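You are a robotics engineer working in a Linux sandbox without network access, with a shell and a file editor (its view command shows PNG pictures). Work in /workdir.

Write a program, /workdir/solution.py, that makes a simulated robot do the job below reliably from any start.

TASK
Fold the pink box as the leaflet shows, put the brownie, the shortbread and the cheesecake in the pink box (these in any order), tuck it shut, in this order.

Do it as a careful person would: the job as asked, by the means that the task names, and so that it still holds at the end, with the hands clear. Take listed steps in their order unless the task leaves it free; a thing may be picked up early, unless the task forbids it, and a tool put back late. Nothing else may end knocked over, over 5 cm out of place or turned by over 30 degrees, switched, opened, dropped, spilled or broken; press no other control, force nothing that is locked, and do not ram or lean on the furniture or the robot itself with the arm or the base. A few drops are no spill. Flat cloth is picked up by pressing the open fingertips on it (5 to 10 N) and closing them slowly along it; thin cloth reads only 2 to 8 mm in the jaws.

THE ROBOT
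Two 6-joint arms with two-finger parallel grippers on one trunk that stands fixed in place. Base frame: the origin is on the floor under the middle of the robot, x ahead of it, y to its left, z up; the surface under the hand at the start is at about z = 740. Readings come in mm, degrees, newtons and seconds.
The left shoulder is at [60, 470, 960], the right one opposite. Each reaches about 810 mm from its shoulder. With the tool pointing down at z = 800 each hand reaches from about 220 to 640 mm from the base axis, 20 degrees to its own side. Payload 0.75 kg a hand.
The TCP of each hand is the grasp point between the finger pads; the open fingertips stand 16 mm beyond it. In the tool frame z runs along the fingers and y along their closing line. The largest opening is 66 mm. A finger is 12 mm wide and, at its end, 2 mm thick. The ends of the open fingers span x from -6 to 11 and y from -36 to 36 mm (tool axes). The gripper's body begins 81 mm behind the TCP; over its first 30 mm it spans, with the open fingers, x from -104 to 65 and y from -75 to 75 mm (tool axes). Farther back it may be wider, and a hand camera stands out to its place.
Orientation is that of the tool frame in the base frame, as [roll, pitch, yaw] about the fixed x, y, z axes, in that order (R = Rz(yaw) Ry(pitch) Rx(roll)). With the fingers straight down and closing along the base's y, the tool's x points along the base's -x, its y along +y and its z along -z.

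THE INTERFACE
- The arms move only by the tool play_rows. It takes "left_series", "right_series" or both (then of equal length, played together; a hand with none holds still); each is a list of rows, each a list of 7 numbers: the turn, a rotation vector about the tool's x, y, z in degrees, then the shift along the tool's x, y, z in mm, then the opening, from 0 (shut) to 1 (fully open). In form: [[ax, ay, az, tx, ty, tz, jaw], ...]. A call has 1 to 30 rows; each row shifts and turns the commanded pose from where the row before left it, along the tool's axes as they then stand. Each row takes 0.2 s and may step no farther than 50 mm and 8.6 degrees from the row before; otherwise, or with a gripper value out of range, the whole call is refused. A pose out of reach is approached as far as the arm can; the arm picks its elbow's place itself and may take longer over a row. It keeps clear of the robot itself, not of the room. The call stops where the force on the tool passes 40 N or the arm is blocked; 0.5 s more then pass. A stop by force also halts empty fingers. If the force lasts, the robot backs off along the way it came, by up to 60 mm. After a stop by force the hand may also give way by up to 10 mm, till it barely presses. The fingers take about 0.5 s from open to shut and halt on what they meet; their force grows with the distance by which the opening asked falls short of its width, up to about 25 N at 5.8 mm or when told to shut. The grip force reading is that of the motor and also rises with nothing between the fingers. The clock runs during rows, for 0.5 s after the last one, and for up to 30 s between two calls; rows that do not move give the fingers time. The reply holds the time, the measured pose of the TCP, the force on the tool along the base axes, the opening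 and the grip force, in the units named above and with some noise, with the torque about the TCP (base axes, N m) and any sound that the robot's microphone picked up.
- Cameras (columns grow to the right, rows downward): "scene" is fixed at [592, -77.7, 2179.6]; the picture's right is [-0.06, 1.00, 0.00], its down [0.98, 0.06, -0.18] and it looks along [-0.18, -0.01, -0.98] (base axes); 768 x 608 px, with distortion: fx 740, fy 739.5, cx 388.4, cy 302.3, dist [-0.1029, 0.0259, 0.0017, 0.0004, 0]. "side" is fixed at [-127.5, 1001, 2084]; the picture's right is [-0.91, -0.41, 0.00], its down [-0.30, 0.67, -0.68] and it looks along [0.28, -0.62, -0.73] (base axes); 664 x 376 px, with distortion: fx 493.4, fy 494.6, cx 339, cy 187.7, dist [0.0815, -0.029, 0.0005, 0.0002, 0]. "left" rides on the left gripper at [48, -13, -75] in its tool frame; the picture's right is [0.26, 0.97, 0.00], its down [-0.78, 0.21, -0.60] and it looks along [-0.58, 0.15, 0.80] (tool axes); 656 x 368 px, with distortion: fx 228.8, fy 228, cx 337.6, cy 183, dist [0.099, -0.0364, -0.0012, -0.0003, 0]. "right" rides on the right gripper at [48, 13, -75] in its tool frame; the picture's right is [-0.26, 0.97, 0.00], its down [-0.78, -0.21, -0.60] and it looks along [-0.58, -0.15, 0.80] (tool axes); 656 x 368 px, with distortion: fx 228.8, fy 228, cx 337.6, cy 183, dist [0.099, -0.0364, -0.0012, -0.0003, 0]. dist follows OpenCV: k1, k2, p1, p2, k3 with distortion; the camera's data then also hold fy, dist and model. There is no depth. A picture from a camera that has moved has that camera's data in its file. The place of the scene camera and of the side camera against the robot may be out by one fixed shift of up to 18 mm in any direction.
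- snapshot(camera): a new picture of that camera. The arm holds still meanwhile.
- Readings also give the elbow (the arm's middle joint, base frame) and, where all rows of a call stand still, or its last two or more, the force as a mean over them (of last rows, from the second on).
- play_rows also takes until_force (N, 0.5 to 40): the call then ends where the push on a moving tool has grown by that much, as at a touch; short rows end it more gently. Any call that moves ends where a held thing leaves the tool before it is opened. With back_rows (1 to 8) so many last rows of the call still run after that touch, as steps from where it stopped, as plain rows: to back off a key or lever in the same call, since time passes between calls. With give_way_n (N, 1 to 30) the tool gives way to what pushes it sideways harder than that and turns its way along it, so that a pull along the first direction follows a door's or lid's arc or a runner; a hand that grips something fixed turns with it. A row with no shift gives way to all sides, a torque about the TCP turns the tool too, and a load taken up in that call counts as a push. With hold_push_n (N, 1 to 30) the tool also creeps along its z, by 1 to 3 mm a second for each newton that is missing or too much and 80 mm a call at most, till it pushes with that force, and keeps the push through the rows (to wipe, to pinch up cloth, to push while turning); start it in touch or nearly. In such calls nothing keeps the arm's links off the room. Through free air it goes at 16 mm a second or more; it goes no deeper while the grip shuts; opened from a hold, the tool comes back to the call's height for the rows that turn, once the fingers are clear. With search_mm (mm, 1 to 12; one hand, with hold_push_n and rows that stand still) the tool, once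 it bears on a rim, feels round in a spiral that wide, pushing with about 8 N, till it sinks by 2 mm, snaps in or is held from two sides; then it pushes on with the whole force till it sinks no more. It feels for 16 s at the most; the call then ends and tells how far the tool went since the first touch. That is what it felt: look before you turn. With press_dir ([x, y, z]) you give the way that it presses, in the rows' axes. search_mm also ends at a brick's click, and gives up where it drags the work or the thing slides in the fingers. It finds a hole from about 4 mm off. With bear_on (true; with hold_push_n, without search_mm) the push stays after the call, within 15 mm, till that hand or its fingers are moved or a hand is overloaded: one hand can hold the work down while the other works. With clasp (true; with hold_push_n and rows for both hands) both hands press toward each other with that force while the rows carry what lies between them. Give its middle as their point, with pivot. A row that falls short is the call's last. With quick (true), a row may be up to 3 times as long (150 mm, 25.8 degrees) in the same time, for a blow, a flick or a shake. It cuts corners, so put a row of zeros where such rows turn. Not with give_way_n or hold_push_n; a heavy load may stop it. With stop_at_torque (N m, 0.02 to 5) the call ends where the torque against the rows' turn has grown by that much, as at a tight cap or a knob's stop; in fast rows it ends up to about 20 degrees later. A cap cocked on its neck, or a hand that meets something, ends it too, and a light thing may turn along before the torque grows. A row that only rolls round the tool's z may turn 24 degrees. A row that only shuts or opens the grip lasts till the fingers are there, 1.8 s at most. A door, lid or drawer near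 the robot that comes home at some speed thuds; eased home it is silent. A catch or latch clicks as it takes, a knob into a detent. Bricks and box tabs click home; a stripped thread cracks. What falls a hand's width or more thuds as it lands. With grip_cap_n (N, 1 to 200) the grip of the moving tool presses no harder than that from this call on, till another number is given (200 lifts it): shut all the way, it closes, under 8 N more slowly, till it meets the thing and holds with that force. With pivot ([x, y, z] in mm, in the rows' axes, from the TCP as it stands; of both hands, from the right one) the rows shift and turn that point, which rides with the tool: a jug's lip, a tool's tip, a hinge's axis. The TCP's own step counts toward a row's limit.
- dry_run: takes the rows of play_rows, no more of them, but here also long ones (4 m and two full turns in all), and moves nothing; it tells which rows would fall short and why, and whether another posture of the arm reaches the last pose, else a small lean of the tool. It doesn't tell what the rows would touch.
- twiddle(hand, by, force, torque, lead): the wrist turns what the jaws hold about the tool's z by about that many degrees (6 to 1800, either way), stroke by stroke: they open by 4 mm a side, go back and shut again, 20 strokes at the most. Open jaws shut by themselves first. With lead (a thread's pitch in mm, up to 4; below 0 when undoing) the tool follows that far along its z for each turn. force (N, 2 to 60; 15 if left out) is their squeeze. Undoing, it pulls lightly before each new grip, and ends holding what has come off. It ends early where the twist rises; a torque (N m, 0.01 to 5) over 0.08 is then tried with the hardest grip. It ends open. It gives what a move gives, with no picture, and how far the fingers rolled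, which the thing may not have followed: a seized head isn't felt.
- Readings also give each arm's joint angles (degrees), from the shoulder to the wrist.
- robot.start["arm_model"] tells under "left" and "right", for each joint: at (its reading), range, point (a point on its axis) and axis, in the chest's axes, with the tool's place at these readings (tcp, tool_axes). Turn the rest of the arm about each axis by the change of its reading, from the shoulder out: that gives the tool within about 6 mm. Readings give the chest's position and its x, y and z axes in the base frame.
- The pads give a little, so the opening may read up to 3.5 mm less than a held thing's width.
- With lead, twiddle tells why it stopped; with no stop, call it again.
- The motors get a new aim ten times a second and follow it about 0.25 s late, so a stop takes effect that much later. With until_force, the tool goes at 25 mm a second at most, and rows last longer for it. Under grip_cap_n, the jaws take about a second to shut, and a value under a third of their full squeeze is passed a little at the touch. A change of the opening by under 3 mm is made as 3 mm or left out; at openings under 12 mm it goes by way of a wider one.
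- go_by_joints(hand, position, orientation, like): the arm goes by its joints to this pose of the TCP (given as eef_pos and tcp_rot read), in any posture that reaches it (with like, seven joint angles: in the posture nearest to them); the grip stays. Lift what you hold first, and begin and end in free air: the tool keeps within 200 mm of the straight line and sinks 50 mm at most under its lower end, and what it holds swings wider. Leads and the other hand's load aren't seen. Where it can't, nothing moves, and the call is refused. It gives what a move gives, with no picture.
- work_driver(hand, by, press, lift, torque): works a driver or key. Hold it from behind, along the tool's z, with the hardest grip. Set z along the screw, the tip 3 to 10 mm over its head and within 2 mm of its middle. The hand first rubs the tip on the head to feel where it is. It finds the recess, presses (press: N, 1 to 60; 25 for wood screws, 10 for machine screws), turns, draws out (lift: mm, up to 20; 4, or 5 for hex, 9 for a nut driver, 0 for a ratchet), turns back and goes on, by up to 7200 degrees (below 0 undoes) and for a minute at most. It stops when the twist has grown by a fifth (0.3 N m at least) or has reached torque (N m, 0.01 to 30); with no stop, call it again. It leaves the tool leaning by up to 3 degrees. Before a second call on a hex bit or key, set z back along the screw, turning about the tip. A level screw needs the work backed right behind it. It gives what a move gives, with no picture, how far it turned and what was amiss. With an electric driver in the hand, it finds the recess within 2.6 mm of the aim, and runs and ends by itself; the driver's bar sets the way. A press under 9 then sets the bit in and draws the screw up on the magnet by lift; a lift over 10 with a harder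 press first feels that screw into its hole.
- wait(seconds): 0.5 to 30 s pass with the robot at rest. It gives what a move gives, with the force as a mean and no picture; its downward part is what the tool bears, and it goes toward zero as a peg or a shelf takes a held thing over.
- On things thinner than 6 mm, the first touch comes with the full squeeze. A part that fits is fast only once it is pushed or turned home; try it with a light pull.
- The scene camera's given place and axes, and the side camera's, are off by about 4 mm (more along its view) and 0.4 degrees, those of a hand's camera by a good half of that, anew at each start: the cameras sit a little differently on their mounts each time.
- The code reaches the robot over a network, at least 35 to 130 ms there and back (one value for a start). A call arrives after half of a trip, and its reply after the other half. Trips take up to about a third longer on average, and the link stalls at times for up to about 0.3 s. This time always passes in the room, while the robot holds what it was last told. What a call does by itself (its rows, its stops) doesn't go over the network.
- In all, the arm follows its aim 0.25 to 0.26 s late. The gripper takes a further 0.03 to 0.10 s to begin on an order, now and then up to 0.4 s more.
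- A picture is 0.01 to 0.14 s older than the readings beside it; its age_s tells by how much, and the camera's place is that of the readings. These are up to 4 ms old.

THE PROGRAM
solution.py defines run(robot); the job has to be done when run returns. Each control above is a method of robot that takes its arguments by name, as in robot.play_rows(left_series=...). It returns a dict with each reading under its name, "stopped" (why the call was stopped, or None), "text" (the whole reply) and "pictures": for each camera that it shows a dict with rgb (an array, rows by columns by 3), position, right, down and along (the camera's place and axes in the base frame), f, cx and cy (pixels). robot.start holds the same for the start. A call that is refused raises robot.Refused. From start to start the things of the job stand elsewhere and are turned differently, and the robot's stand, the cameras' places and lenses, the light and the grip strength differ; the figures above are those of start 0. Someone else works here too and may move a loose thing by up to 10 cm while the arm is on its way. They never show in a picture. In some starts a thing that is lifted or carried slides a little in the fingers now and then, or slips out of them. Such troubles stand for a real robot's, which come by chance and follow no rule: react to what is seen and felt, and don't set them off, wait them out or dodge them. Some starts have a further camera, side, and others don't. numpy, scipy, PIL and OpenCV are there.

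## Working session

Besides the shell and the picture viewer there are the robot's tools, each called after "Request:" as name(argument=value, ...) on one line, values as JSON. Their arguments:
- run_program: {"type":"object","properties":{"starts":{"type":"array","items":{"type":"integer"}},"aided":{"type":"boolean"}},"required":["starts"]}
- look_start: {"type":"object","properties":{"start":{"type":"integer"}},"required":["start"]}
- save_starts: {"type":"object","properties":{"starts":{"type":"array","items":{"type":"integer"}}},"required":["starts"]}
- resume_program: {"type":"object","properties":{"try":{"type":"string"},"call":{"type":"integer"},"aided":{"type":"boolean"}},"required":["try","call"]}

Start 0 reads:
time_s: 0.0
left_eef_pos: [327.0, 134.2, 1019.0]
left_tcp_rot: [179.1, -0.8, 179.8]
left_force: [0.4, 0.2, -0.3]
left_ft_torque: [0.0, -0.01, -0.02]
left_grip_width: 66.0
left_gripper_force: 0.0
left_joint angles: [51.5, 14.7, 0.0, 78.4, 0.1, 88.1, 51.2]
left_elbow: [143.1, 364.9, 1235.0]
right_eef_pos: [381.1, -169.7, 990.2]
right_tcp_rot: [-179.1, -0.9, -179.7]
right_force: [0.1, -0.3, 0.0]
right_ft_torque: [0.01, 0.03, 0.0]
right_grip_width: 66.0
right_gripper_force: 0.0
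right_joint angles: [43.1, 17.4, 0.0, 80.0, 0.0, 83.9, 42.8]
right_elbow: [167.2, -370.0, 1227.9]
chest position: [-0.0, -0.0, 960.2]
chest axes: [[1.0, 0.0, 0.0], [0.0, 1.0, 0.0], [0.0, 0.0, 1.0]]
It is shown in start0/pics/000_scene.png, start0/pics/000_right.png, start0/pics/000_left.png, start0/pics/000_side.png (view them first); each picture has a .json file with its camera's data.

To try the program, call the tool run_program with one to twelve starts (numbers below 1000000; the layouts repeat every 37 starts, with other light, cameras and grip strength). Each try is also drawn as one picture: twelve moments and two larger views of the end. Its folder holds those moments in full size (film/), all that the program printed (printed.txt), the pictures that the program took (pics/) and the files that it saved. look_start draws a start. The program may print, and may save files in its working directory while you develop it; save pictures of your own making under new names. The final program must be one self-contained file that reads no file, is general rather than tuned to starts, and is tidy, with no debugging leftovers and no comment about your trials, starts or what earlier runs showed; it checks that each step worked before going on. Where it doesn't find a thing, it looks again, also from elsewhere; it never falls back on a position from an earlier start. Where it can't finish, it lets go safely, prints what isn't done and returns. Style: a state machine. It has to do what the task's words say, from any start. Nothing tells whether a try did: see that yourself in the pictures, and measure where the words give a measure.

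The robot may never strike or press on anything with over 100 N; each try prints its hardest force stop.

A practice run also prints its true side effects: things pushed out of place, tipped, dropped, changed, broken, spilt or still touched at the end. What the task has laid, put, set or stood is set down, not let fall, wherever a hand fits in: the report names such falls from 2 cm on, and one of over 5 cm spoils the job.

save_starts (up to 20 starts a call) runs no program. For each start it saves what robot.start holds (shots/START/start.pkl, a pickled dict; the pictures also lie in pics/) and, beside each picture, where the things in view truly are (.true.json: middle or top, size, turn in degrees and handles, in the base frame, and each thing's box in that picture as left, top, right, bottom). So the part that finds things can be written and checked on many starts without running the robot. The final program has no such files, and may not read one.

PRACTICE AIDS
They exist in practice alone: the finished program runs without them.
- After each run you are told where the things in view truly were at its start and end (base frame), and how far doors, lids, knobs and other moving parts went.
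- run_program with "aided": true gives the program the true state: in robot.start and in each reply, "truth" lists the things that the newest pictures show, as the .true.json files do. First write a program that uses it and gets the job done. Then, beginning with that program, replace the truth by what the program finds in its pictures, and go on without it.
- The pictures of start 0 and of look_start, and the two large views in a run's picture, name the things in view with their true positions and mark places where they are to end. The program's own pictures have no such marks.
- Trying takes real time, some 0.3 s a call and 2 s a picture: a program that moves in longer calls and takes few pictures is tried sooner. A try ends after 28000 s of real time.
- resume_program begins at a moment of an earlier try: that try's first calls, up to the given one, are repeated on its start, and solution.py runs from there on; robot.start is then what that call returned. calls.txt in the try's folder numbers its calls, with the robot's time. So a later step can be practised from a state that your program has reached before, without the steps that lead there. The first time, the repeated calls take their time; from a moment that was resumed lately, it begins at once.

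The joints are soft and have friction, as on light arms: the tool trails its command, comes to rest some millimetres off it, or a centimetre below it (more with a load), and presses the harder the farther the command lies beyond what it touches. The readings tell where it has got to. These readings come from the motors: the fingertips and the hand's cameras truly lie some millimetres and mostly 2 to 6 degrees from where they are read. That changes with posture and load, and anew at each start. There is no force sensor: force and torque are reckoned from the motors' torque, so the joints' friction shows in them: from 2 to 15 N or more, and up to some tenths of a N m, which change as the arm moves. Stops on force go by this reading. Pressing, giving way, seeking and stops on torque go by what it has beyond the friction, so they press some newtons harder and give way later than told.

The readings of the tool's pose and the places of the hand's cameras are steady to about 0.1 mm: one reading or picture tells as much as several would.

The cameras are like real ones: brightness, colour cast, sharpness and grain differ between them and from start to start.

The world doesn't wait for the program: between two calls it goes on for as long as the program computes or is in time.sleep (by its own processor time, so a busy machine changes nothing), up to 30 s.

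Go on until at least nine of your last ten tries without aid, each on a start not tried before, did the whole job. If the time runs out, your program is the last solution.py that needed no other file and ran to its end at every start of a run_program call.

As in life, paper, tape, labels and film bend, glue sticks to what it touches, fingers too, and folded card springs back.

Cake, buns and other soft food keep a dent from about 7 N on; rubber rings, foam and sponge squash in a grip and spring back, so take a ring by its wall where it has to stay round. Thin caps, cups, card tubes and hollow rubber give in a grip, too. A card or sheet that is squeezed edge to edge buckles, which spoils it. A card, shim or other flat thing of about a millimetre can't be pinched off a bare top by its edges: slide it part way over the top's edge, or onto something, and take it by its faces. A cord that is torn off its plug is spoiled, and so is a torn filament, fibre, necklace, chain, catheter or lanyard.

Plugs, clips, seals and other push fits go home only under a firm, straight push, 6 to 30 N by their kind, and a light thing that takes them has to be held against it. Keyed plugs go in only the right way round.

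```bash
cd /workdir; ls -laR . | head -50; cat start0/pics/*.json; nproc; python3 -V
```

```text
.:
total 16
drwxr-xr-x  4 agent agent 4096 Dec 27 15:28 .
drwxr-xr-x 22 root  root  4096 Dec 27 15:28 ..
drwxr-xr-x  2 agent agent 4096 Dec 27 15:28 pics
drwxr-xr-x  3 agent agent 4096 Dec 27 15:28 start0

./pics:
total 8
drwxr-xr-x 2 agent agent 4096 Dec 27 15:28 .
drwxr-xr-x 4 agent agent 4096 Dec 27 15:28 ..

./start0:
total 12
drwxr-xr-x 3 agent agent 4096 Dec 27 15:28 .
drwxr-xr-x 4 agent agent 4096 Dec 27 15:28 ..
drwxr-xr-x 2 agent agent 4096 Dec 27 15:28 pics

./start0/pics:
total 1564
drwxr-xr-x 2 agent agent   4096 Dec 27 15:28 .
drwxr-xr-x 3 agent agent   4096 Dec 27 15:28 ..
-rw-r--r-- 1 agent agent    273 Jan  1  1970 000_left.json
-rw-r--r-- 1 agent agent 366822 Jan  1  1970 000_left.png
-rw-r--r-- 1 agent agent    277 Jan  1  1970 000_right.json
-rw-r--r-- 1 agent agent 334389 Jan  1  1970 000_right.png
-rw-r--r-- 1 agent agent    273 Jan  1  1970 000_scene.json
-rw-r--r-- 1 agent agent 537064 Jan  1  1970 000_scene.png
-rw-r--r-- 1 agent agent    275 Jan  1  1970 000_side.json
-rw-r--r-- 1 agent agent 331140 Jan  1  1970 000_side.png
{"position": [281.0, 120.6, 1094.1], "right": [-0.2532, 0.9672, 0.019], "down": [0.7848, 0.1939, 0.5887], "along": [0.5657, 0.164, -0.8081], "f": 228.8, "cx": 337.6, "cy": 183.0, "fy": 228.0, "dist": [0.099, -0.0364, -0.0012, -0.0003, 0], "model": "radial", "age_s": 0.042}{"position": [333.7, -155.6, 1065.5], "right": [0.2502, 0.9681, -0.0181], "down": [0.7862, -0.1922, 0.5872], "along": [0.565, -0.1612, -0.8093], "f": 228.8, "cx": 337.6, "cy": 183.0, "fy": 228.0, "dist": [0.099, -0.0364, -0.0012, -0.0003, 0], "model": "radial", "age_s": 0.049}{"position": [592.0, -77.7, 2179.6], "right": [-0.0598, 0.9982, 0.0], "down": [0.9822,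 0.0588, -0.1782], "along": [-0.1778, -0.0107, -0.984], "f": 740.0, "cx": 388.4, "cy": 302.3, "fy": 739.5, "dist": [-0.1029, 0.0259, 0.0017, 0.0004, 0], "model": "radial", "age_s": 0.108}{"position": [-127.5, 1001.0, 2084.0], "right": [-0.9125, -0.409, 0.0], "down": [-0.2992, 0.6675, -0.6818], "along": [0.2789, -0.6222, -0.7315], "f": 493.4, "cx": 339.0, "cy": 187.7, "fy": 494.6, "dist": [0.0815, -0.029, 0.0005, 0.0002, 0], "model": "radial", "age_s": 0.089}2
Python 3.13.15
```

View /workdir/start0/pics/000_scene.png

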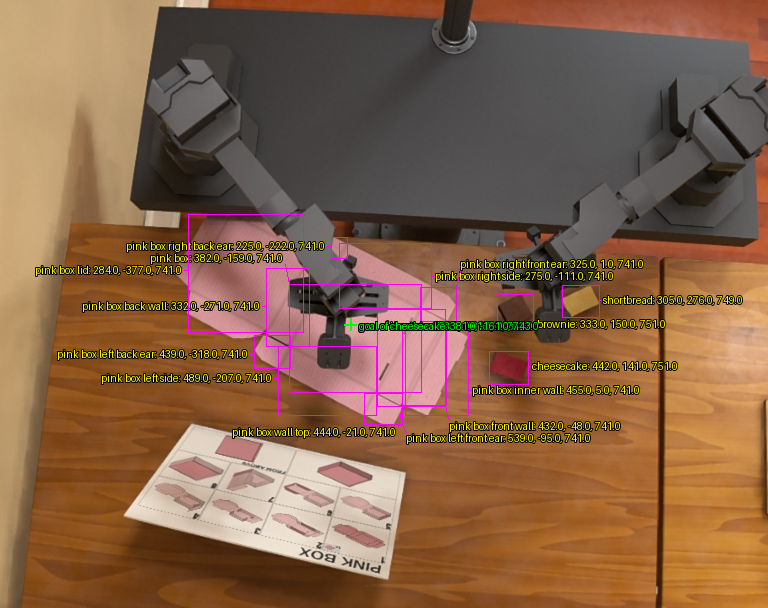

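View /workdir/start0/pics/000_right.png

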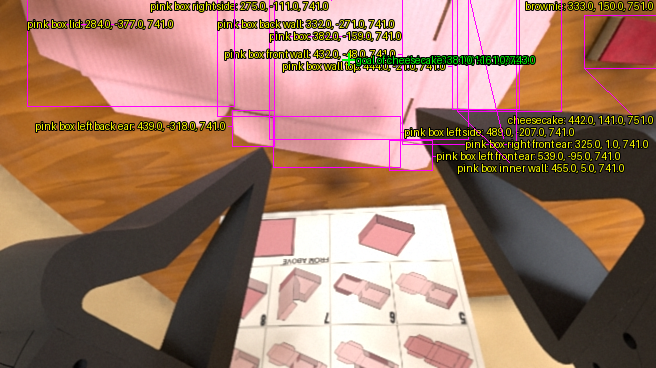

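View /workdir/start0/pics/000_left.png

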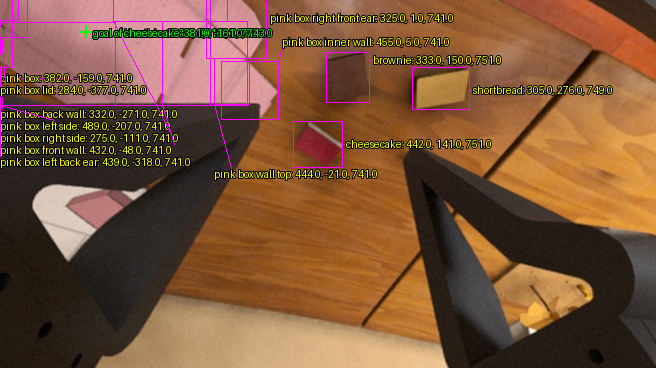

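View /workdir/start0/pics/000_side.png

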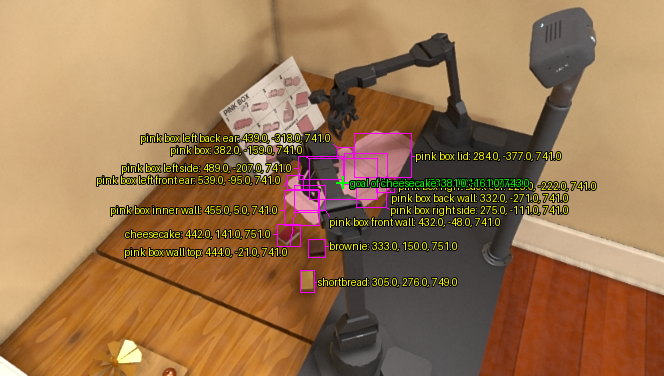

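Request:
save_starts(starts=[0,1,2,3,4,5,6,7,8,9,10,11,12,13,14,15,16,17,18,19])

```text
shots/0: start.pkl, pics/000_scene.true.json, pics/000_right.true.json, pics/000_left.true.json, pics/000_side.true.json
shots/1: start.pkl, pics/000_scene.true.json, pics/000_right.true.json, pics/000_left.true.json, pics/000_side.true.json
shots/2: start.pkl, pics/000_scene.true.json, pics/000_right.true.json, pics/000_left.true.json, pics/000_side.true.json
shots/3: start.pkl, pics/000_scene.true.json, pics/000_right.true.json, pics/000_left.true.json, pics/000_side.true.json
shots/4: start.pkl, pics/000_scene.true.json, pics/000_right.true.json, pics/000_left.true.json, pics/000_side.true.json
shots/5: start.pkl, pics/000_scene.true.json, pics/000_right.true.json, pics/000_left.true.json, pics/000_side.true.json
shots/6: start.pkl, pics/000_scene.true.json, pics/000_right.true.json, pics/000_left.true.json, pics/000_side.true.json
shots/7: start.pkl, pics/000_scene.true.json, pics/000_right.true.json, pics/000_left.true.json, pics/000_side.true.json
shots/8: start.pkl, pics/000_scene.true.json, pics/000_right.true.json, pics/000_left.true.json, pics/000_side.true.json
shots/9: start.pkl, pics/000_scene.true.json, pics/000_right.true.json, pics/000_left.true.json, pics/000_side.true.json
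shots/10: start.pkl, pics/000_scene.true.json, pics/000_right.true.json, pics/000_left.true.json, pics/000_side.true.json
shots/11: start.pkl, pics/000_scene.true.json, pics/000_right.true.json, pics/000_left.true.json, pics/000_side.true.json
shots/12: start.pkl, pics/000_scene.true.json, pics/000_right.true.json, pics/000_left.true.json, pics/000_side.true.json
shots/13: start.pkl, pics/000_scene.true.json, pics/000_right.true.json, pics/000_left.true.json, pics/000_side.true.json
shots/14: start.pkl, pics/000_scene.true.json, pics/000_right.true.json, pics/000_left.true.json, pics/000_side.true.json
shots/15: start.pkl, pics/000_scene.true.json, pics/000_right.true.json, pics/000_left.true.json, pics/000_side.true.json
shots/16: start.pkl, pics/000_scene.true.json, pics/000_right.true.json, pics/000_left.true.json, pics/000_side.true.json
shots/17: start.pkl, pics/000_scene.true.json, pics/000_right.true.json, pics/000_left.true.json, pics/000_side.true.json
shots/18: start.pkl, pics/000_scene.true.json, pics/000_right.true.json, pics/000_left.true.json, pics/000_side.true.json
shots/19: start.pkl, pics/000_scene.true.json, pics/000_right.true.json, pics/000_left.true.json, pics/000_side.true.json
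```

Request:
save_starts(starts=[20,21,22,23,24,25,26,27,28,29,30,31,32,33,34,35,36])

```text
shots/20: start.pkl, pics/000_scene.true.json, pics/000_right.true.json, pics/000_left.true.json, pics/000_side.true.json
shots/21: start.pkl, pics/000_scene.true.json, pics/000_right.true.json, pics/000_left.true.json, pics/000_side.true.json
shots/22: start.pkl, pics/000_scene.true.json, pics/000_right.true.json, pics/000_left.true.json, pics/000_side.true.json
shots/23: start.pkl, pics/000_scene.true.json, pics/000_right.true.json, pics/000_left.true.json, pics/000_side.true.json
shots/24: start.pkl, pics/000_scene.true.json, pics/000_right.true.json, pics/000_left.true.json, pics/000_side.true.json
shots/25: start.pkl, pics/000_scene.true.json, pics/000_right.true.json, pics/000_left.true.json, pics/000_side.true.json
shots/26: start.pkl, pics/000_scene.true.json, pics/000_right.true.json, pics/000_left.true.json, pics/000_side.true.json
shots/27: start.pkl, pics/000_scene.true.json, pics/000_right.true.json, pics/000_left.true.json, pics/000_side.true.json
shots/28: start.pkl, pics/000_scene.true.json, pics/000_right.true.json, pics/000_left.true.json, pics/000_side.true.json
shots/29: start.pkl, pics/000_scene.true.json, pics/000_right.true.json, pics/000_left.true.json, pics/000_side.true.json
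shots/30: start.pkl, pics/000_scene.true.json, pics/000_right.true.json, pics/000_left.true.json, pics/000_side.true.json
shots/31: start.pkl, pics/000_scene.true.json, pics/000_right.true.json, pics/000_left.true.json, pics/000_side.true.json
shots/32: start.pkl, pics/000_scene.true.json, pics/000_right.true.json, pics/000_left.true.json, pics/000_side.true.json
shots/33: start.pkl, pics/000_scene.true.json, pics/000_right.true.json, pics/000_left.true.json, pics/000_side.true.json
shots/34: start.pkl, pics/000_scene.true.json, pics/000_right.true.json, pics/000_left.true.json, pics/000_side.true.json
shots/35: start.pkl, pics/000_scene.true.json, pics/000_right.true.json, pics/000_left.true.json, pics/000_side.true.json
shots/36: start.pkl, pics/000_scene.true.json, pics/000_right.true.json, pics/000_left.true.json, pics/000_side.true.json
```

```bash
cd /workdir; ls shots/0 shots/0/pics; cat shots/0/pics/000_scene.true.json; python3 -c "
import pickle
d=pickle.load(open('shots/0/start.pkl','rb'))
for k,v in d.items():
    if k=='pictures':
        for c,p in v.items(): print(c,{a:(b if a!='rgb' else b.shape) for a,b in p.items()})
    else: print(k,repr(v))
"; pip list 2>/dev/null; free -g
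```

```text
shots/0:
pics
start.pkl

shots/0/pics:
000_left.json
000_left.png
000_left.true.json
000_right.json
000_right.png
000_right.true.json
000_scene.json
000_scene.png
000_scene.true.json
000_side.json
000_side.png
000_side.true.json
{"time_s": 0.0, "things": [{"name": "pink box", "centre": [382.0, -159.0, 741.0], "size": [183.0, 193.0, 3.0], "yaw": 156.0, "tilt": 0, "foot_top_z": [740.0, 743.0], "box": [289, 284, 421, 392]}, {"name": "brownie", "centre": [333.0, 150.0, 751.0], "size": [50.0, 50.0, 22.0], "yaw": 30.0, "tilt": 0, "foot_top_z": [740.0, 762.0], "box": [497, 294, 533, 329]}, {"name": "pink box inside", "top": [381.0, -161.0, 743.0], "size": [156.0, 156.0], "yaw": 156.0}, {"name": "shortbread", "centre": [305.0, 276.0, 749.0], "size": [65.0, 40.0, 19.0], "yaw": -62.0, "tilt": 0, "foot_top_z": [740.0, 759.0], "box": [562, 285, 599, 317]}, {"name": "cheesecake", "centre": [442.0, 141.0, 751.0], "size": [65.0, 42.0, 23.0], "yaw": 73.0, "tilt": 0, "foot_top_z": [740.0, 763.0], "box": [489, 351, 528, 384]}, {"name": "pink box back wall", "centre": [332.0, -271.0, 741.0], "moves": "turns", "axis": [-0.91, 0.41, 0.0], "pivot": [342.0, -247.0, 741.0], "now": -0.0, "shut_open": [90.0, 0.0], "box": [266, 268, 309, 346]}, {"name": "pink box left side", "centre": [489.0, -207.0, 741.0], "moves": "turns", "axis": [-0.41, -0.91, 0.0], "pivot": [465.0, -197.0, 741.0], "now": 0.0, "shut_open": [90.0, 0.0], "box": [278, 346, 376, 415]}, {"name": "pink box right side", "centre": [275.0, -111.0, 741.0], "moves": "turns", "axis": [0.41, 0.91, 0.0], "pivot": [298.0, -122.0, 741.0], "now": 0.0, "shut_open": [90.0, 0.0], "box": [339, 243, 431, 308]}, {"name": "pink box front wall", "centre": [432.0, -48.0, 741.0], "moves": "turns", "axis": [0.91, -0.41, 0.0], "pivot": [421.0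, -71.0, 741.0], "now": -0.0, "shut_open": [90.0, 0.0], "box": [377, 309, 445, 406]}, {"name": "pink box left back ear", "centre": [439.0, -318.0, 741.0], "handles": [[420.0, -334.0, 741.0]], "moves": "turns", "axis": [-0.91, 0.41, 0.0], "pivot": [451.0, -292.0, 741.0], "now": 0.0, "shut_open": [90.0, 0.0], "box": [254, 335, 290, 368]}, {"name": "pink box wall top", "centre": [444.0, -21.0, 741.0], "moves": "turns", "axis": [0.91, -0.41, 0.0], "pivot": [442.0, -24.0, 741.0], "now": -0.0, "shut_open": [90.0, 0.0], "box": [402, 323, 446, 405]}, {"name": "pink box right back ear", "centre": [225.0, -222.0, 741.0], "handles": [[220.0, -244.0, 741.0]], "moves": "turns", "axis": [-0.91, 0.41, 0.0], "pivot": [236.0, -196.0, 741.0], "now": 0.0, "shut_open": [90.0, 0.0], "box": [331, 237, 347, 258]}, {"name": "pink box left front ear", "centre": [539.0, -95.0, 741.0], "handles": [[539.0, -70.0, 741.0]], "moves": "turns", "axis": [0.91, -0.41, 0.0], "pivot": [527.0, -122.0, 741.0], "now": -0.0, "shut_open": [90.0, 0.0], "box": [364, 393, 402, 424]}, {"name": "pink box right front ear", "centre": [325.0, 1.0, 741.0], "handles": [[338.0, 19.0, 741.0]], "moves": "turns", "axis": [0.91, -0.41, 0.0], "pivot": [312.0, -26.0, 741.0], "now": -0.0, "shut_open": [90.0, 0.0], "box": [420, 287, 456, 321]}, {"name": "pink box inner wall", "centre": [455.0, 5.0, 741.0], "handles": [[462.0, 20.0, 741.0]], "moves": "turns", "axis": [0.91, -0.41, 0.0], "pivot": [445.0, -18.0, 741.0], "now": 0.0, "shut_open": [90.0, 0.0], "box": [405, 324, 468, 415]}, {"name": "pink box lid", "centre": [284.0, -377.0, 741.0], "moves": "turns", "axis": [-0.91, 0.41, 0.0], "pivot": [321.0, -294.0, 741.0], "now": 0.0, "shut_open": [90.0, 0.0], "box": [188, 214, 303, 332]}]}stopped None
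text 'time_s: 0.0\nleft_eef_pos: [327.0, 134.2, 1019.0]\nleft_tcp_rot: [179.1, -0.8, 179.8]\nleft_force: [0.4, 0.2, -0.3]\nleft_ft_torque: [0.0, -0.01, -0.02]\nleft_grip_width: 66.0\nleft_gripper_force: 0.0\nleft_joint angles: [51.5, 14.7, 0.0, 78.4, 0.1, 88.1, 51.2]\nleft_elbow: [143.1, 364.9, 1235.0]\nright_eef_pos: [381.1, -169.7, 990.2]\nright_tcp_rot: [-179.1, -0.9, -179.7]\nright_force: [0.1, -0.3, 0.0]\nright_ft_torque: [0.01, 0.03, 0.0]\nright_grip_width: 66.0\nright_gripper_force: 0.0\nright_joint angles: [43.1, 17.4, 0.0, 80.0, 0.0, 83.9, 42.8]\nright_elbow: [167.2, -370.0, 1227.9]\nchest position: [-0.0, -0.0, 960.2]\nchest axes: [[1.0, 0.0, 0.0], [0.0, 1.0, 0.0], [0.0, 0.0, 1.0]]'
time_s 0.0
left_eef_pos [327.0, 134.2, 1019.0]
left_tcp_rot [179.1, -0.8, 179.8]
left_force [0.4, 0.2, -0.3]
left_ft_torque [0.0, -0.01, -0.02]
left_grip_width 66.0
left_gripper_force 0.0
left_joint angles [51.5, 14.7, 0.0, 78.4, 0.1, 88.1, 51.2]
left_elbow [143.1, 364.9, 1235.0]
right_eef_pos [381.1, -169.7, 990.2]
right_tcp_rot [-179.1, -0.9, -179.7]
right_force [0.1, -0.3, 0.0]
right_ft_torque [0.01, 0.03, 0.0]
right_grip_width 66.0
right_gripper_force 0.0
right_joint angles [43.1, 17.4, 0.0, 80.0, 0.0, 83.9, 42.8]
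right_elbow [167.2, -370.0, 1227.9]
chest position [-0.0, -0.0, 960.2]
chest axes [[1.0, 0.0, 0.0], [0.0, 1.0, 0.0], [0.0, 0.0, 1.0]]
scene {'position': array([ 592. ,  -77.7, 2179.6]), 'right': array([-0.0598,  0.9982,  0.    ]), 'down': array([ 0.9822,  0.0588, -0.1782]), 'along': array([-0.1778, -0.0107, -0.984 ]), 'f': 740.0, 'cx': 388.4, 'cy': 302.3, 'fy': 739.5, 'dist': array([-0.1029,  0.0259,  0.0017,  0.0004,  0.    ]), 'model': 'radial', 'age_s': 0.108, 'rgb': (608, 768, 3)}
right {'position': array([ 333.7, -155.6, 1065.5]), 'right': array([ 0.2502,  0.9681, -0.0181]), 'down': array([ 0.7862, -0.1922,  0.5872]), 'along': array([ 0.565 , -0.1612, -0.8093]), 'f': 228.8, 'cx': 337.6, 'cy': 183.0, 'fy': 228.0, 'dist': array([ 0.099 , -0.0364, -0.0012, -0.0003,  0.    ]), 'model': 'radial', 'age_s': 0.049, 'rgb': (368, 656, 3)}
left {'position': array([ 281. ,  120.6, 1094.1]), 'right': array([-0.2532,  0.9672,  0.019 ]), 'down': array([0.7848, 0.1939, 0.5887]), 'along': array([ 0.5657,  0.164 , -0.8081]), 'f': 228.8, 'cx': 337.6, 'cy': 183.0, 'fy': 228.0, 'dist': array([ 0.099 , -0.0364, -0.0012, -0.0003,  0.    ]), 'model': 'radial', 'age_s': 0.042, 'rgb': (368, 656, 3)}
side {'position': array([-127.5, 1001. , 2084. ]), 'right': array([-0.9125, -0.409 ,  0.    ]), 'down': array([-0.2992,  0.6675, -0.6818]), 'along': array([ 0.2789, -0.6222, -0.7315]), 'f': 493.4, 'cx': 339.0, 'cy': 187.7, 'fy': 494.6, 'dist': array([ 0.0815, -0.029 ,  0.0005,  0.0002,  0.    ]), 'model': 'radial', 'age_s': 0.089, 'rgb': (376, 664, 3)}
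arm_model {'left': {'at': [51.46, 14.69, 0.0, 78.44, 0.12, 88.12, 51.21], 'range': [[-175.0, 175.0], [-104.0, 70.0], [0.0, 0.0], [2.0, 178.0], [-175.0, 175.0], [-105.0, 126.0], [-175.0, 175.0]], 'point': [[60.0, 470.0, -48.0], [60.0, 470.0, 0.0], [60.0, 470.0, 0.0], [143.3, 365.4, 275.1], [267.7, 209.2, 264.2], [329.9, 131.1, 258.7], [328.3, 132.8, 154.0]], 'axis': [[0.0, 0.0, -1.0], [0.7822, 0.623, 0.0], [0.0, 0.0, 0.0], [0.7822, 0.623, 0.0], [-0.6221, 0.781, 0.0545], [0.7821, 0.6231, -0.0021], [0.0152, -0.0157, 0.9998]], 'slides': [False, False, False, False, False, False, False], 'tcp': [326.9, 134.3, 59.0], 'tool_axes': [[-0.9999, 0.0035, 0.0145], [0.0037, 0.9999, 0.0156], [-0.0144, 0.0157, -0.9998]]}, 'right': {'at': [43.1, 17.41, 0.0, 80.01, 0.02, 83.86, 42.75], 'range': [[-175.0, 175.0], [-104.0, 70.0], [0.0, 0.0], [2.0, 178.0], [-175.0, 175.0], [-105.0, 126.0], [-175.0, 175.0]], 'point': [[60.0, -470.0, -48.1], [60.0, -470.0, 0.0], [60.0, -470.0, 0.0], [167.0, -369.9, 268.4], [311.8, -234.4, 242.7], [384.2, -166.6, 229.8], [382.5, -168.2, 125.0]], 'axis': [[0.0, 0.0, 1.0], [-0.6832, 0.7302, 0.0], [0.0, 0.0, 0.0], [-0.6832, 0.7302, 0.0], [0.7241, 0.6775, -0.129], [-0.6832, 0.7302, 0.0003], [-0.0164, -0.0149, -0.9998]], 'slides': [False, False, False, False, False, False, False], 'tcp': [381.0, -169.6, 30.1], 'tool_axes': [[-0.9999, -0.0051, 0.0157], [-0.0054, 0.9999, -0.0148], [-0.0156, -0.0149, -0.9998]]}}
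               total        used        free      shared  buff/cache   available
Mem:               3           0           3           0           0           3
Swap:              0           0           0
```

```bash
cd /workdir; cat > /tmp/ov.py <<'E'
import json,glob,pickle,numpy as np
from PIL import Image
for s in range(37):
    T={}
    for f in glob.glob(f'shots/{s}/pics/*.true.json'):
        for t in json.load(open(f))['things']: T.setdefault(t['name'],t)
    d=pickle.load(open(f'shots/{s}/start.pkl','rb'))
    b=T.get('pink box')
    print(s,b['centre'],b['size'],b['yaw'],T['pink box inside']['size'],'|',*[ (n[:3],T[n]['centre'],T[n]['size'],T[n]['yaw']) for n in('brownie','shortbread','cheesecake') if n in T],[n for n in T if not n.startswith('pink') and n not in('brownie','shortbread','cheesecake')], list(d['pictures']))
ims=[Image.open(f'shots/{s}/pics/000_scene.png').resize((384,304)) for s in range(37)]
for k in range(0,37,20):
    W=Image.new('RGB',(384*5,304*4))
    for i,im in enumerate(ims[k:k+20]): W.paste(im,(384*(i%5),304*(i//5)))
    W.save(f'/tmp/ov{k}.png')
E
python3 /tmp/ov.py; python3 -c "import scipy,cv2,numpy;print(scipy.__version__,cv2.__version__,numpy.__version__)"; python3 -c "import matplotlib"; python3 -c "import mujoco"; which gcc g++
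```

```text
0 [382.0, -159.0, 741.0] [183.0, 193.0, 3.0] 156.0 [156.0, 156.0] | ('bro', [333.0, 150.0, 751.0], [50.0, 50.0, 22.0], 30.0) ('sho', [305.0, 276.0, 749.0], [65.0, 40.0, 19.0], -62.0) ('che', [442.0, 141.0, 751.0], [65.0, 42.0, 23.0], 73.0) [] ['scene', 'right', 'left', 'side']
1 [332.0, -191.0, 741.0] [183.0, 193.0, 3.0] -174.0 [156.0, 156.0] | ('bro', [360.0, 90.0, 751.0], [50.0, 50.0, 22.0], 157.0) ('sho', [550.0, 43.0, 749.0], [65.0, 40.0, 19.0], -67.0) ('che', [395.0, 234.0, 751.0], [65.0, 42.0, 23.0], 133.0) [] ['scene', 'right', 'left', 'side']
2 [441.0, -74.0, 741.0] [183.0, 193.0, 3.0] 172.0 [156.0, 156.0] | ('bro', [627.0, 112.0, 751.0], [50.0, 50.0, 22.0], -22.0) ('sho', [422.0, 255.0, 749.0], [65.0, 40.0, 19.0], 97.0) ('che', [333.0, 180.0, 751.0], [65.0, 42.0, 23.0], 30.0) [] ['scene', 'right', 'left', 'side']
3 [353.0, -283.0, 741.0] [183.0, 193.0, 3.0] 177.0 [156.0, 156.0] | ('bro', [332.0, 76.0, 751.0], [50.0, 50.0, 22.0], 149.0) ('sho', [510.0, 84.0, 749.0], [65.0, 40.0, 19.0], -118.0) ('che', [572.0, -79.0, 751.0], [65.0, 42.0, 23.0], -32.0) [] ['scene', 'right', 'left', 'side']
4 [390.0, -278.0, 741.0] [183.0, 193.0, 3.0] 154.0 [156.0, 156.0] | ('bro', [319.0, 41.0, 751.0], [50.0, 50.0, 22.0], -158.0) ('sho', [480.0, -10.0, 749.0], [65.0, 40.0, 19.0], -171.0) ('che', [427.0, 67.0, 751.0], [65.0, 42.0, 23.0], 89.0) [] ['scene', 'right', 'left', 'side']
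5 [378.0, -94.0, 741.0] [183.0, 193.0, 3.0] -175.0 [156.0, 156.0] | ('bro', [416.0, 212.0, 751.0], [50.0, 50.0, 22.0], -138.0) ('sho', [358.0, 323.0, 749.0], [65.0, 40.0, 19.0], 161.0) ('che', [648.0, 286.0, 751.0], [65.0, 42.0, 23.0], -109.0) [] ['scene', 'right', 'left', 'side']
6 [341.0, -159.0, 741.0] [183.0, 193.0, 3.0] -169.0 [156.0, 156.0] | ('bro', [320.0, 125.0, 751.0], [50.0, 50.0, 22.0], 178.0) ('sho', [396.0, 205.0, 749.0], [65.0, 40.0, 19.0], 170.0) ('che', [626.0, 87.0, 751.0], [65.0, 42.0, 23.0], -130.0) [] ['scene', 'right', 'left', 'side']
7 [469.0, -137.0, 741.0] [183.0, 193.0, 3.0] -164.0 [156.0, 156.0] | ('bro', [543.0, 261.0, 751.0], [50.0, 50.0, 22.0], -163.0) ('sho', [419.0, 211.0, 749.0], [65.0, 40.0, 19.0], -73.0) ('che', [537.0, 175.0, 751.0], [65.0, 42.0, 23.0], -172.0) [] ['scene', 'right', 'left', 'side']
8 [403.0, -156.0, 741.0] [183.0, 193.0, 3.0] 179.0 [156.0, 156.0] | ('bro', [291.0, 159.0, 751.0], [50.0, 50.0, 22.0], -125.0) ('sho', [394.0, 163.0, 749.0], [65.0, 40.0, 19.0], 60.0) ('che', [539.0, 135.0, 751.0], [65.0, 42.0, 23.0], 57.0) [] ['scene', 'right', 'left', 'side']
9 [426.0, -46.0, 741.0] [183.0, 193.0, 3.0] 168.0 [156.0, 156.0] | ('bro', [314.0, 182.0, 751.0], [50.0, 50.0, 22.0], -22.0) ('sho', [375.0, 311.0, 749.0], [65.0, 40.0, 19.0], 7.0) ('che', [639.0, 284.0, 751.0], [65.0, 42.0, 23.0], -113.0) [] ['scene', 'right', 'left', 'side']
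10 [344.0, -248.0, 741.0] [183.0, 193.0, 3.0] -160.0 [156.0, 156.0] | ('bro', [332.0, 63.0, 751.0], [50.0, 50.0, 22.0], -30.0) ('sho', [451.0, 130.0, 749.0], [65.0, 40.0, 19.0], 28.0) ('che', [503.0, -15.0, 751.0], [65.0, 42.0, 23.0], -1.0) ['box leaflet'] ['scene', 'right', 'left', 'side']
11 [449.0, -212.0, 741.0] [183.0, 193.0, 3.0] 166.0 [156.0, 156.0] | ('bro', [599.0, 27.0, 751.0], [50.0, 50.0, 22.0], 22.0) ('sho', [367.0, 120.0, 749.0], [65.0, 40.0, 19.0], -57.0) ('che', [583.0, 246.0, 751.0], [65.0, 42.0, 23.0], 25.0) [] ['scene', 'right', 'left', 'side']
12 [339.0, -192.0, 741.0] [183.0, 193.0, 3.0] -179.0 [156.0, 156.0] | ('bro', [465.0, 46.0, 751.0], [50.0, 50.0, 22.0], -111.0) ('sho', [286.0, 167.0, 749.0], [65.0, 40.0, 19.0], 174.0) ('che', [300.0, 61.0, 751.0], [65.0, 42.0, 23.0], 176.0) [] ['scene', 'right', 'left', 'side']
13 [459.0, -42.0, 741.0] [183.0, 193.0, 3.0] 170.0 [156.0, 156.0] | ('bro', [465.0, 293.0, 751.0], [50.0, 50.0, 22.0], 30.0) ('sho', [652.0, 140.0, 749.0], [65.0, 40.0, 19.0], 83.0) ('che', [331.0, 176.0, 751.0], [65.0, 42.0, 23.0], 175.0) [] ['scene', 'right', 'left', 'side']
14 [411.0, -153.0, 741.0] [183.0, 193.0, 3.0] -165.0 [156.0, 156.0] | ('bro', [398.0, 126.0, 751.0], [50.0, 50.0, 22.0], 7.0) ('sho', [506.0, 86.0, 749.0], [65.0, 40.0, 19.0], -109.0) ('che', [604.0, 142.0, 751.0], [65.0, 42.0, 23.0], -166.0) [] ['scene', 'right', 'left', 'side']
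15 [431.0, -188.0, 741.0] [183.0, 193.0, 3.0] -178.0 [156.0, 156.0] | ('bro', [577.0, 93.0, 751.0], [50.0, 50.0, 22.0], -35.0) ('sho', [484.0, 121.0, 749.0], [65.0, 40.0, 19.0], -127.0) ('che', [659.0, 113.0, 751.0], [65.0, 42.0, 23.0], 102.0) [] ['scene', 'right', 'left', 'side']
16 [363.0, -134.0, 741.0] [183.0, 193.0, 3.0] 146.0 [156.0, 156.0] | ('bro', [313.0, 125.0, 751.0], [50.0, 50.0, 22.0], 6.0) ('sho', [378.0, 209.0, 749.0], [65.0, 40.0, 19.0], -156.0) ('che', [615.0, 99.0, 751.0], [65.0, 42.0, 23.0], 53.0) [] ['scene', 'right', 'left', 'side']
17 [436.0, -129.0, 741.0] [183.0, 193.0, 3.0] 143.0 [156.0, 156.0] | ('bro', [329.0, 134.0, 751.0], [50.0, 50.0, 22.0], -77.0) ('sho', [440.0, 207.0, 749.0], [65.0, 40.0, 19.0], -77.0) ('che', [616.0, 141.0, 751.0], [65.0, 42.0, 23.0], -109.0) [] ['scene', 'right', 'left', 'side']
18 [335.0, -12.0, 741.0] [183.0, 193.0, 3.0] -178.0 [156.0, 156.0] | ('bro', [355.0, 224.0, 751.0], [50.0, 50.0, 22.0], -164.0) ('sho', [318.0, 339.0, 749.0], [65.0, 40.0, 19.0], 163.0) ('che', [488.0, 273.0, 751.0], [65.0, 42.0, 23.0], -134.0) [] ['scene', 'right', 'left', 'side']
19 [428.0, -98.0, 741.0] [183.0, 193.0, 3.0] 160.0 [156.0, 156.0] | ('bro', [341.0, 161.0, 751.0], [50.0, 50.0, 22.0], -139.0) ('sho', [436.0, 242.0, 749.0], [65.0, 40.0, 19.0], -33.0) ('che', [550.0, 225.0, 751.0], [65.0, 42.0, 23.0], 126.0) [] ['scene', 'right', 'left', 'side']
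20 [427.0, -208.0, 741.0] [183.0, 193.0, 3.0] 162.0 [156.0, 156.0] | ('bro', [444.0, 113.0, 751.0], [50.0, 50.0, 22.0], -29.0) ('sho', [297.0, 31.0, 749.0], [65.0, 40.0, 19.0], 141.0) ('che', [563.0, 104.0, 751.0], [65.0, 42.0, 23.0], -177.0) [] ['scene', 'right', 'left', 'side']
21 [341.0, -211.0, 741.0] [183.0, 193.0, 3.0] -174.0 [156.0, 156.0] | ('bro', [301.0, 158.0, 751.0], [50.0, 50.0, 22.0], -27.0) ('sho', [457.0, 109.0, 749.0], [65.0, 40.0, 19.0], -127.0) ('che', [294.0, 50.0, 751.0], [65.0, 42.0, 23.0], 129.0) [] ['scene', 'right', 'left', 'side']
22 [393.0, -294.0, 741.0] [183.0, 193.0, 3.0] -176.0 [156.0, 156.0] | ('bro', [288.0, -6.0, 751.0], [50.0, 50.0, 22.0], -168.0) ('sho', [388.0, 91.0, 749.0], [65.0, 40.0, 19.0], 141.0) ('che', [461.0, 10.0, 751.0], [65.0, 42.0, 23.0], 18.0) ['box leaflet'] ['scene', 'right', 'left', 'side']
23 [396.0, -62.0, 741.0] [183.0, 193.0, 3.0] 178.0 [156.0, 156.0] | ('bro', [436.0, 206.0, 751.0], [50.0, 50.0, 22.0], -148.0) ('sho', [308.0, 267.0, 749.0], [65.0, 40.0, 19.0], -5.0) ('che', [529.0, 270.0, 751.0], [65.0, 42.0, 23.0], 179.0) [] ['scene', 'right', 'left', 'side']
24 [457.0, -237.0, 741.0] [183.0, 193.0, 3.0] -144.0 [156.0, 156.0] | ('bro', [321.0, 41.0, 751.0], [50.0, 50.0, 22.0], 72.0) ('sho', [521.0, 11.0, 749.0], [65.0, 40.0, 19.0], 103.0) ('che', [510.0, 158.0, 751.0], [65.0, 42.0, 23.0], -140.0) [] ['scene', 'right', 'left', 'side']
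25 [302.0, -167.0, 741.0] [183.0, 193.0, 3.0] 164.0 [156.0, 156.0] | ('bro', [599.0, 83.0, 751.0], [50.0, 50.0, 22.0], -151.0) ('sho', [319.0, 153.0, 749.0], [65.0, 40.0, 19.0], 51.0) ('che', [409.0, 167.0, 751.0], [65.0, 42.0, 23.0], 46.0) [] ['scene', 'right', 'left', 'side']
26 [472.0, -159.0, 741.0] [183.0, 193.0, 3.0] 155.0 [156.0, 156.0] | ('bro', [412.0, 64.0, 751.0], [50.0, 50.0, 22.0], -141.0) ('sho', [429.0, 194.0, 749.0], [65.0, 40.0, 19.0], -169.0) ('che', [283.0, 24.0, 751.0], [65.0, 42.0, 23.0], 68.0) [] ['scene', 'right', 'left', 'side']
27 [460.0, -187.0, 741.0] [183.0, 193.0, 3.0] 160.0 [156.0, 156.0] | ('bro', [294.0, 42.0, 751.0], [50.0, 50.0, 22.0], 91.0) ('sho', [543.0, 84.0, 749.0], [65.0, 40.0, 19.0], 120.0) ('che', [487.0, 217.0, 751.0], [65.0, 42.0, 23.0], -107.0) [] ['scene', 'right', 'left', 'side']
28 [391.0, -136.0, 741.0] [183.0, 193.0, 3.0] 173.0 [156.0, 156.0] | ('bro', [310.0, 288.0, 751.0], [50.0, 50.0, 22.0], 165.0) ('sho', [572.0, 90.0, 749.0], [65.0, 40.0, 19.0], 61.0) ('che', [412.0, 207.0, 751.0], [65.0, 42.0, 23.0], -18.0) [] ['scene', 'right', 'left', 'side']
29 [464.0, -276.0, 741.0] [183.0, 193.0, 3.0] 171.0 [156.0, 156.0] | ('bro', [357.0, 201.0, 751.0], [50.0, 50.0, 22.0], 121.0) ('sho', [317.0, 85.0, 749.0], [65.0, 40.0, 19.0], 93.0) ('che', [463.0, 9.0, 751.0], [65.0, 42.0, 23.0], -135.0) [] ['scene', 'right', 'left', 'side']
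30 [300.0, -71.0, 741.0] [183.0, 193.0, 3.0] 179.0 [156.0, 156.0] | ('bro', [314.0, 230.0, 751.0], [50.0, 50.0, 22.0], 36.0) ('sho', [481.0, 97.0, 749.0], [65.0, 40.0, 19.0], -98.0) ('che', [551.0, 303.0, 751.0], [65.0, 42.0, 23.0], 41.0) [] ['scene', 'right', 'left', 'side']
31 [366.0, -135.0, 741.0] [183.0, 193.0, 3.0] 146.0 [156.0, 156.0] | ('bro', [333.0, 163.0, 751.0], [50.0, 50.0, 22.0], -108.0) ('sho', [327.0, 234.0, 749.0], [65.0, 40.0, 19.0], 176.0) ('che', [452.0, 332.0, 751.0], [65.0, 42.0, 23.0], -147.0) [] ['scene', 'right', 'left', 'side']
32 [426.0, -125.0, 741.0] [183.0, 193.0, 3.0] 178.0 [156.0, 156.0] | ('bro', [652.0, 94.0, 751.0], [50.0, 50.0, 22.0], 30.0) ('sho', [329.0, 158.0, 749.0], [65.0, 40.0, 19.0], -36.0) ('che', [460.0, 125.0, 751.0], [65.0, 42.0, 23.0], -5.0) [] ['scene', 'right', 'left', 'side']
33 [285.0, -184.0, 741.0] [183.0, 193.0, 3.0] 174.0 [156.0, 156.0] | ('bro', [327.0, 240.0, 751.0], [50.0, 50.0, 22.0], -19.0) ('sho', [477.0, 39.0, 749.0], [65.0, 40.0, 19.0], 110.0) ('che', [372.0, 153.0, 751.0], [65.0, 42.0, 23.0], -141.0) [] ['scene', 'right', 'left', 'side']
34 [461.0, -94.0, 741.0] [183.0, 193.0, 3.0] -180.0 [156.0, 156.0] | ('bro', [587.0, 171.0, 751.0], [50.0, 50.0, 22.0], -53.0) ('sho', [490.0, 300.0, 749.0], [65.0, 40.0, 19.0], 40.0) ('che', [321.0, 182.0, 751.0], [65.0, 42.0, 23.0], -92.0) [] ['scene', 'right', 'left', 'side']
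35 [446.0, -186.0, 741.0] [183.0, 193.0, 3.0] 158.0 [156.0, 156.0] | ('bro', [505.0, 262.0, 751.0], [50.0, 50.0, 22.0], 131.0) ('sho', [372.0, 154.0, 749.0], [65.0, 40.0, 19.0], 130.0) ('che', [593.0, 102.0, 751.0], [65.0, 42.0, 23.0], -157.0) [] ['scene', 'right', 'left', 'side']
36 [412.0, -78.0, 741.0] [183.0, 193.0, 3.0] 148.0 [156.0, 156.0] | ('bro', [319.0, 272.0, 751.0], [50.0, 50.0, 22.0], -142.0) ('sho', [341.0, 172.0, 749.0], [65.0, 40.0, 19.0], -22.0) ('che', [563.0, 176.0, 751.0], [65.0, 42.0, 23.0], 35.0) [] ['scene', 'right', 'left', 'side']
1.16.1 4.12.0 2.3.5Traceback (most recent call last):
  File "<string>", line 1, in <module>
    import matplotlib
ModuleNotFoundError: No module named 'matplotlib'
which: no gcc in (/usr/local/sbin:/usr/local/bin:/usr/sbin:/usr/bin:/sbin:/bin)
which: no g++ in (/usr/local/sbin:/usr/local/bin:/usr/sbin:/usr/bin:/sbin:/bin)
```

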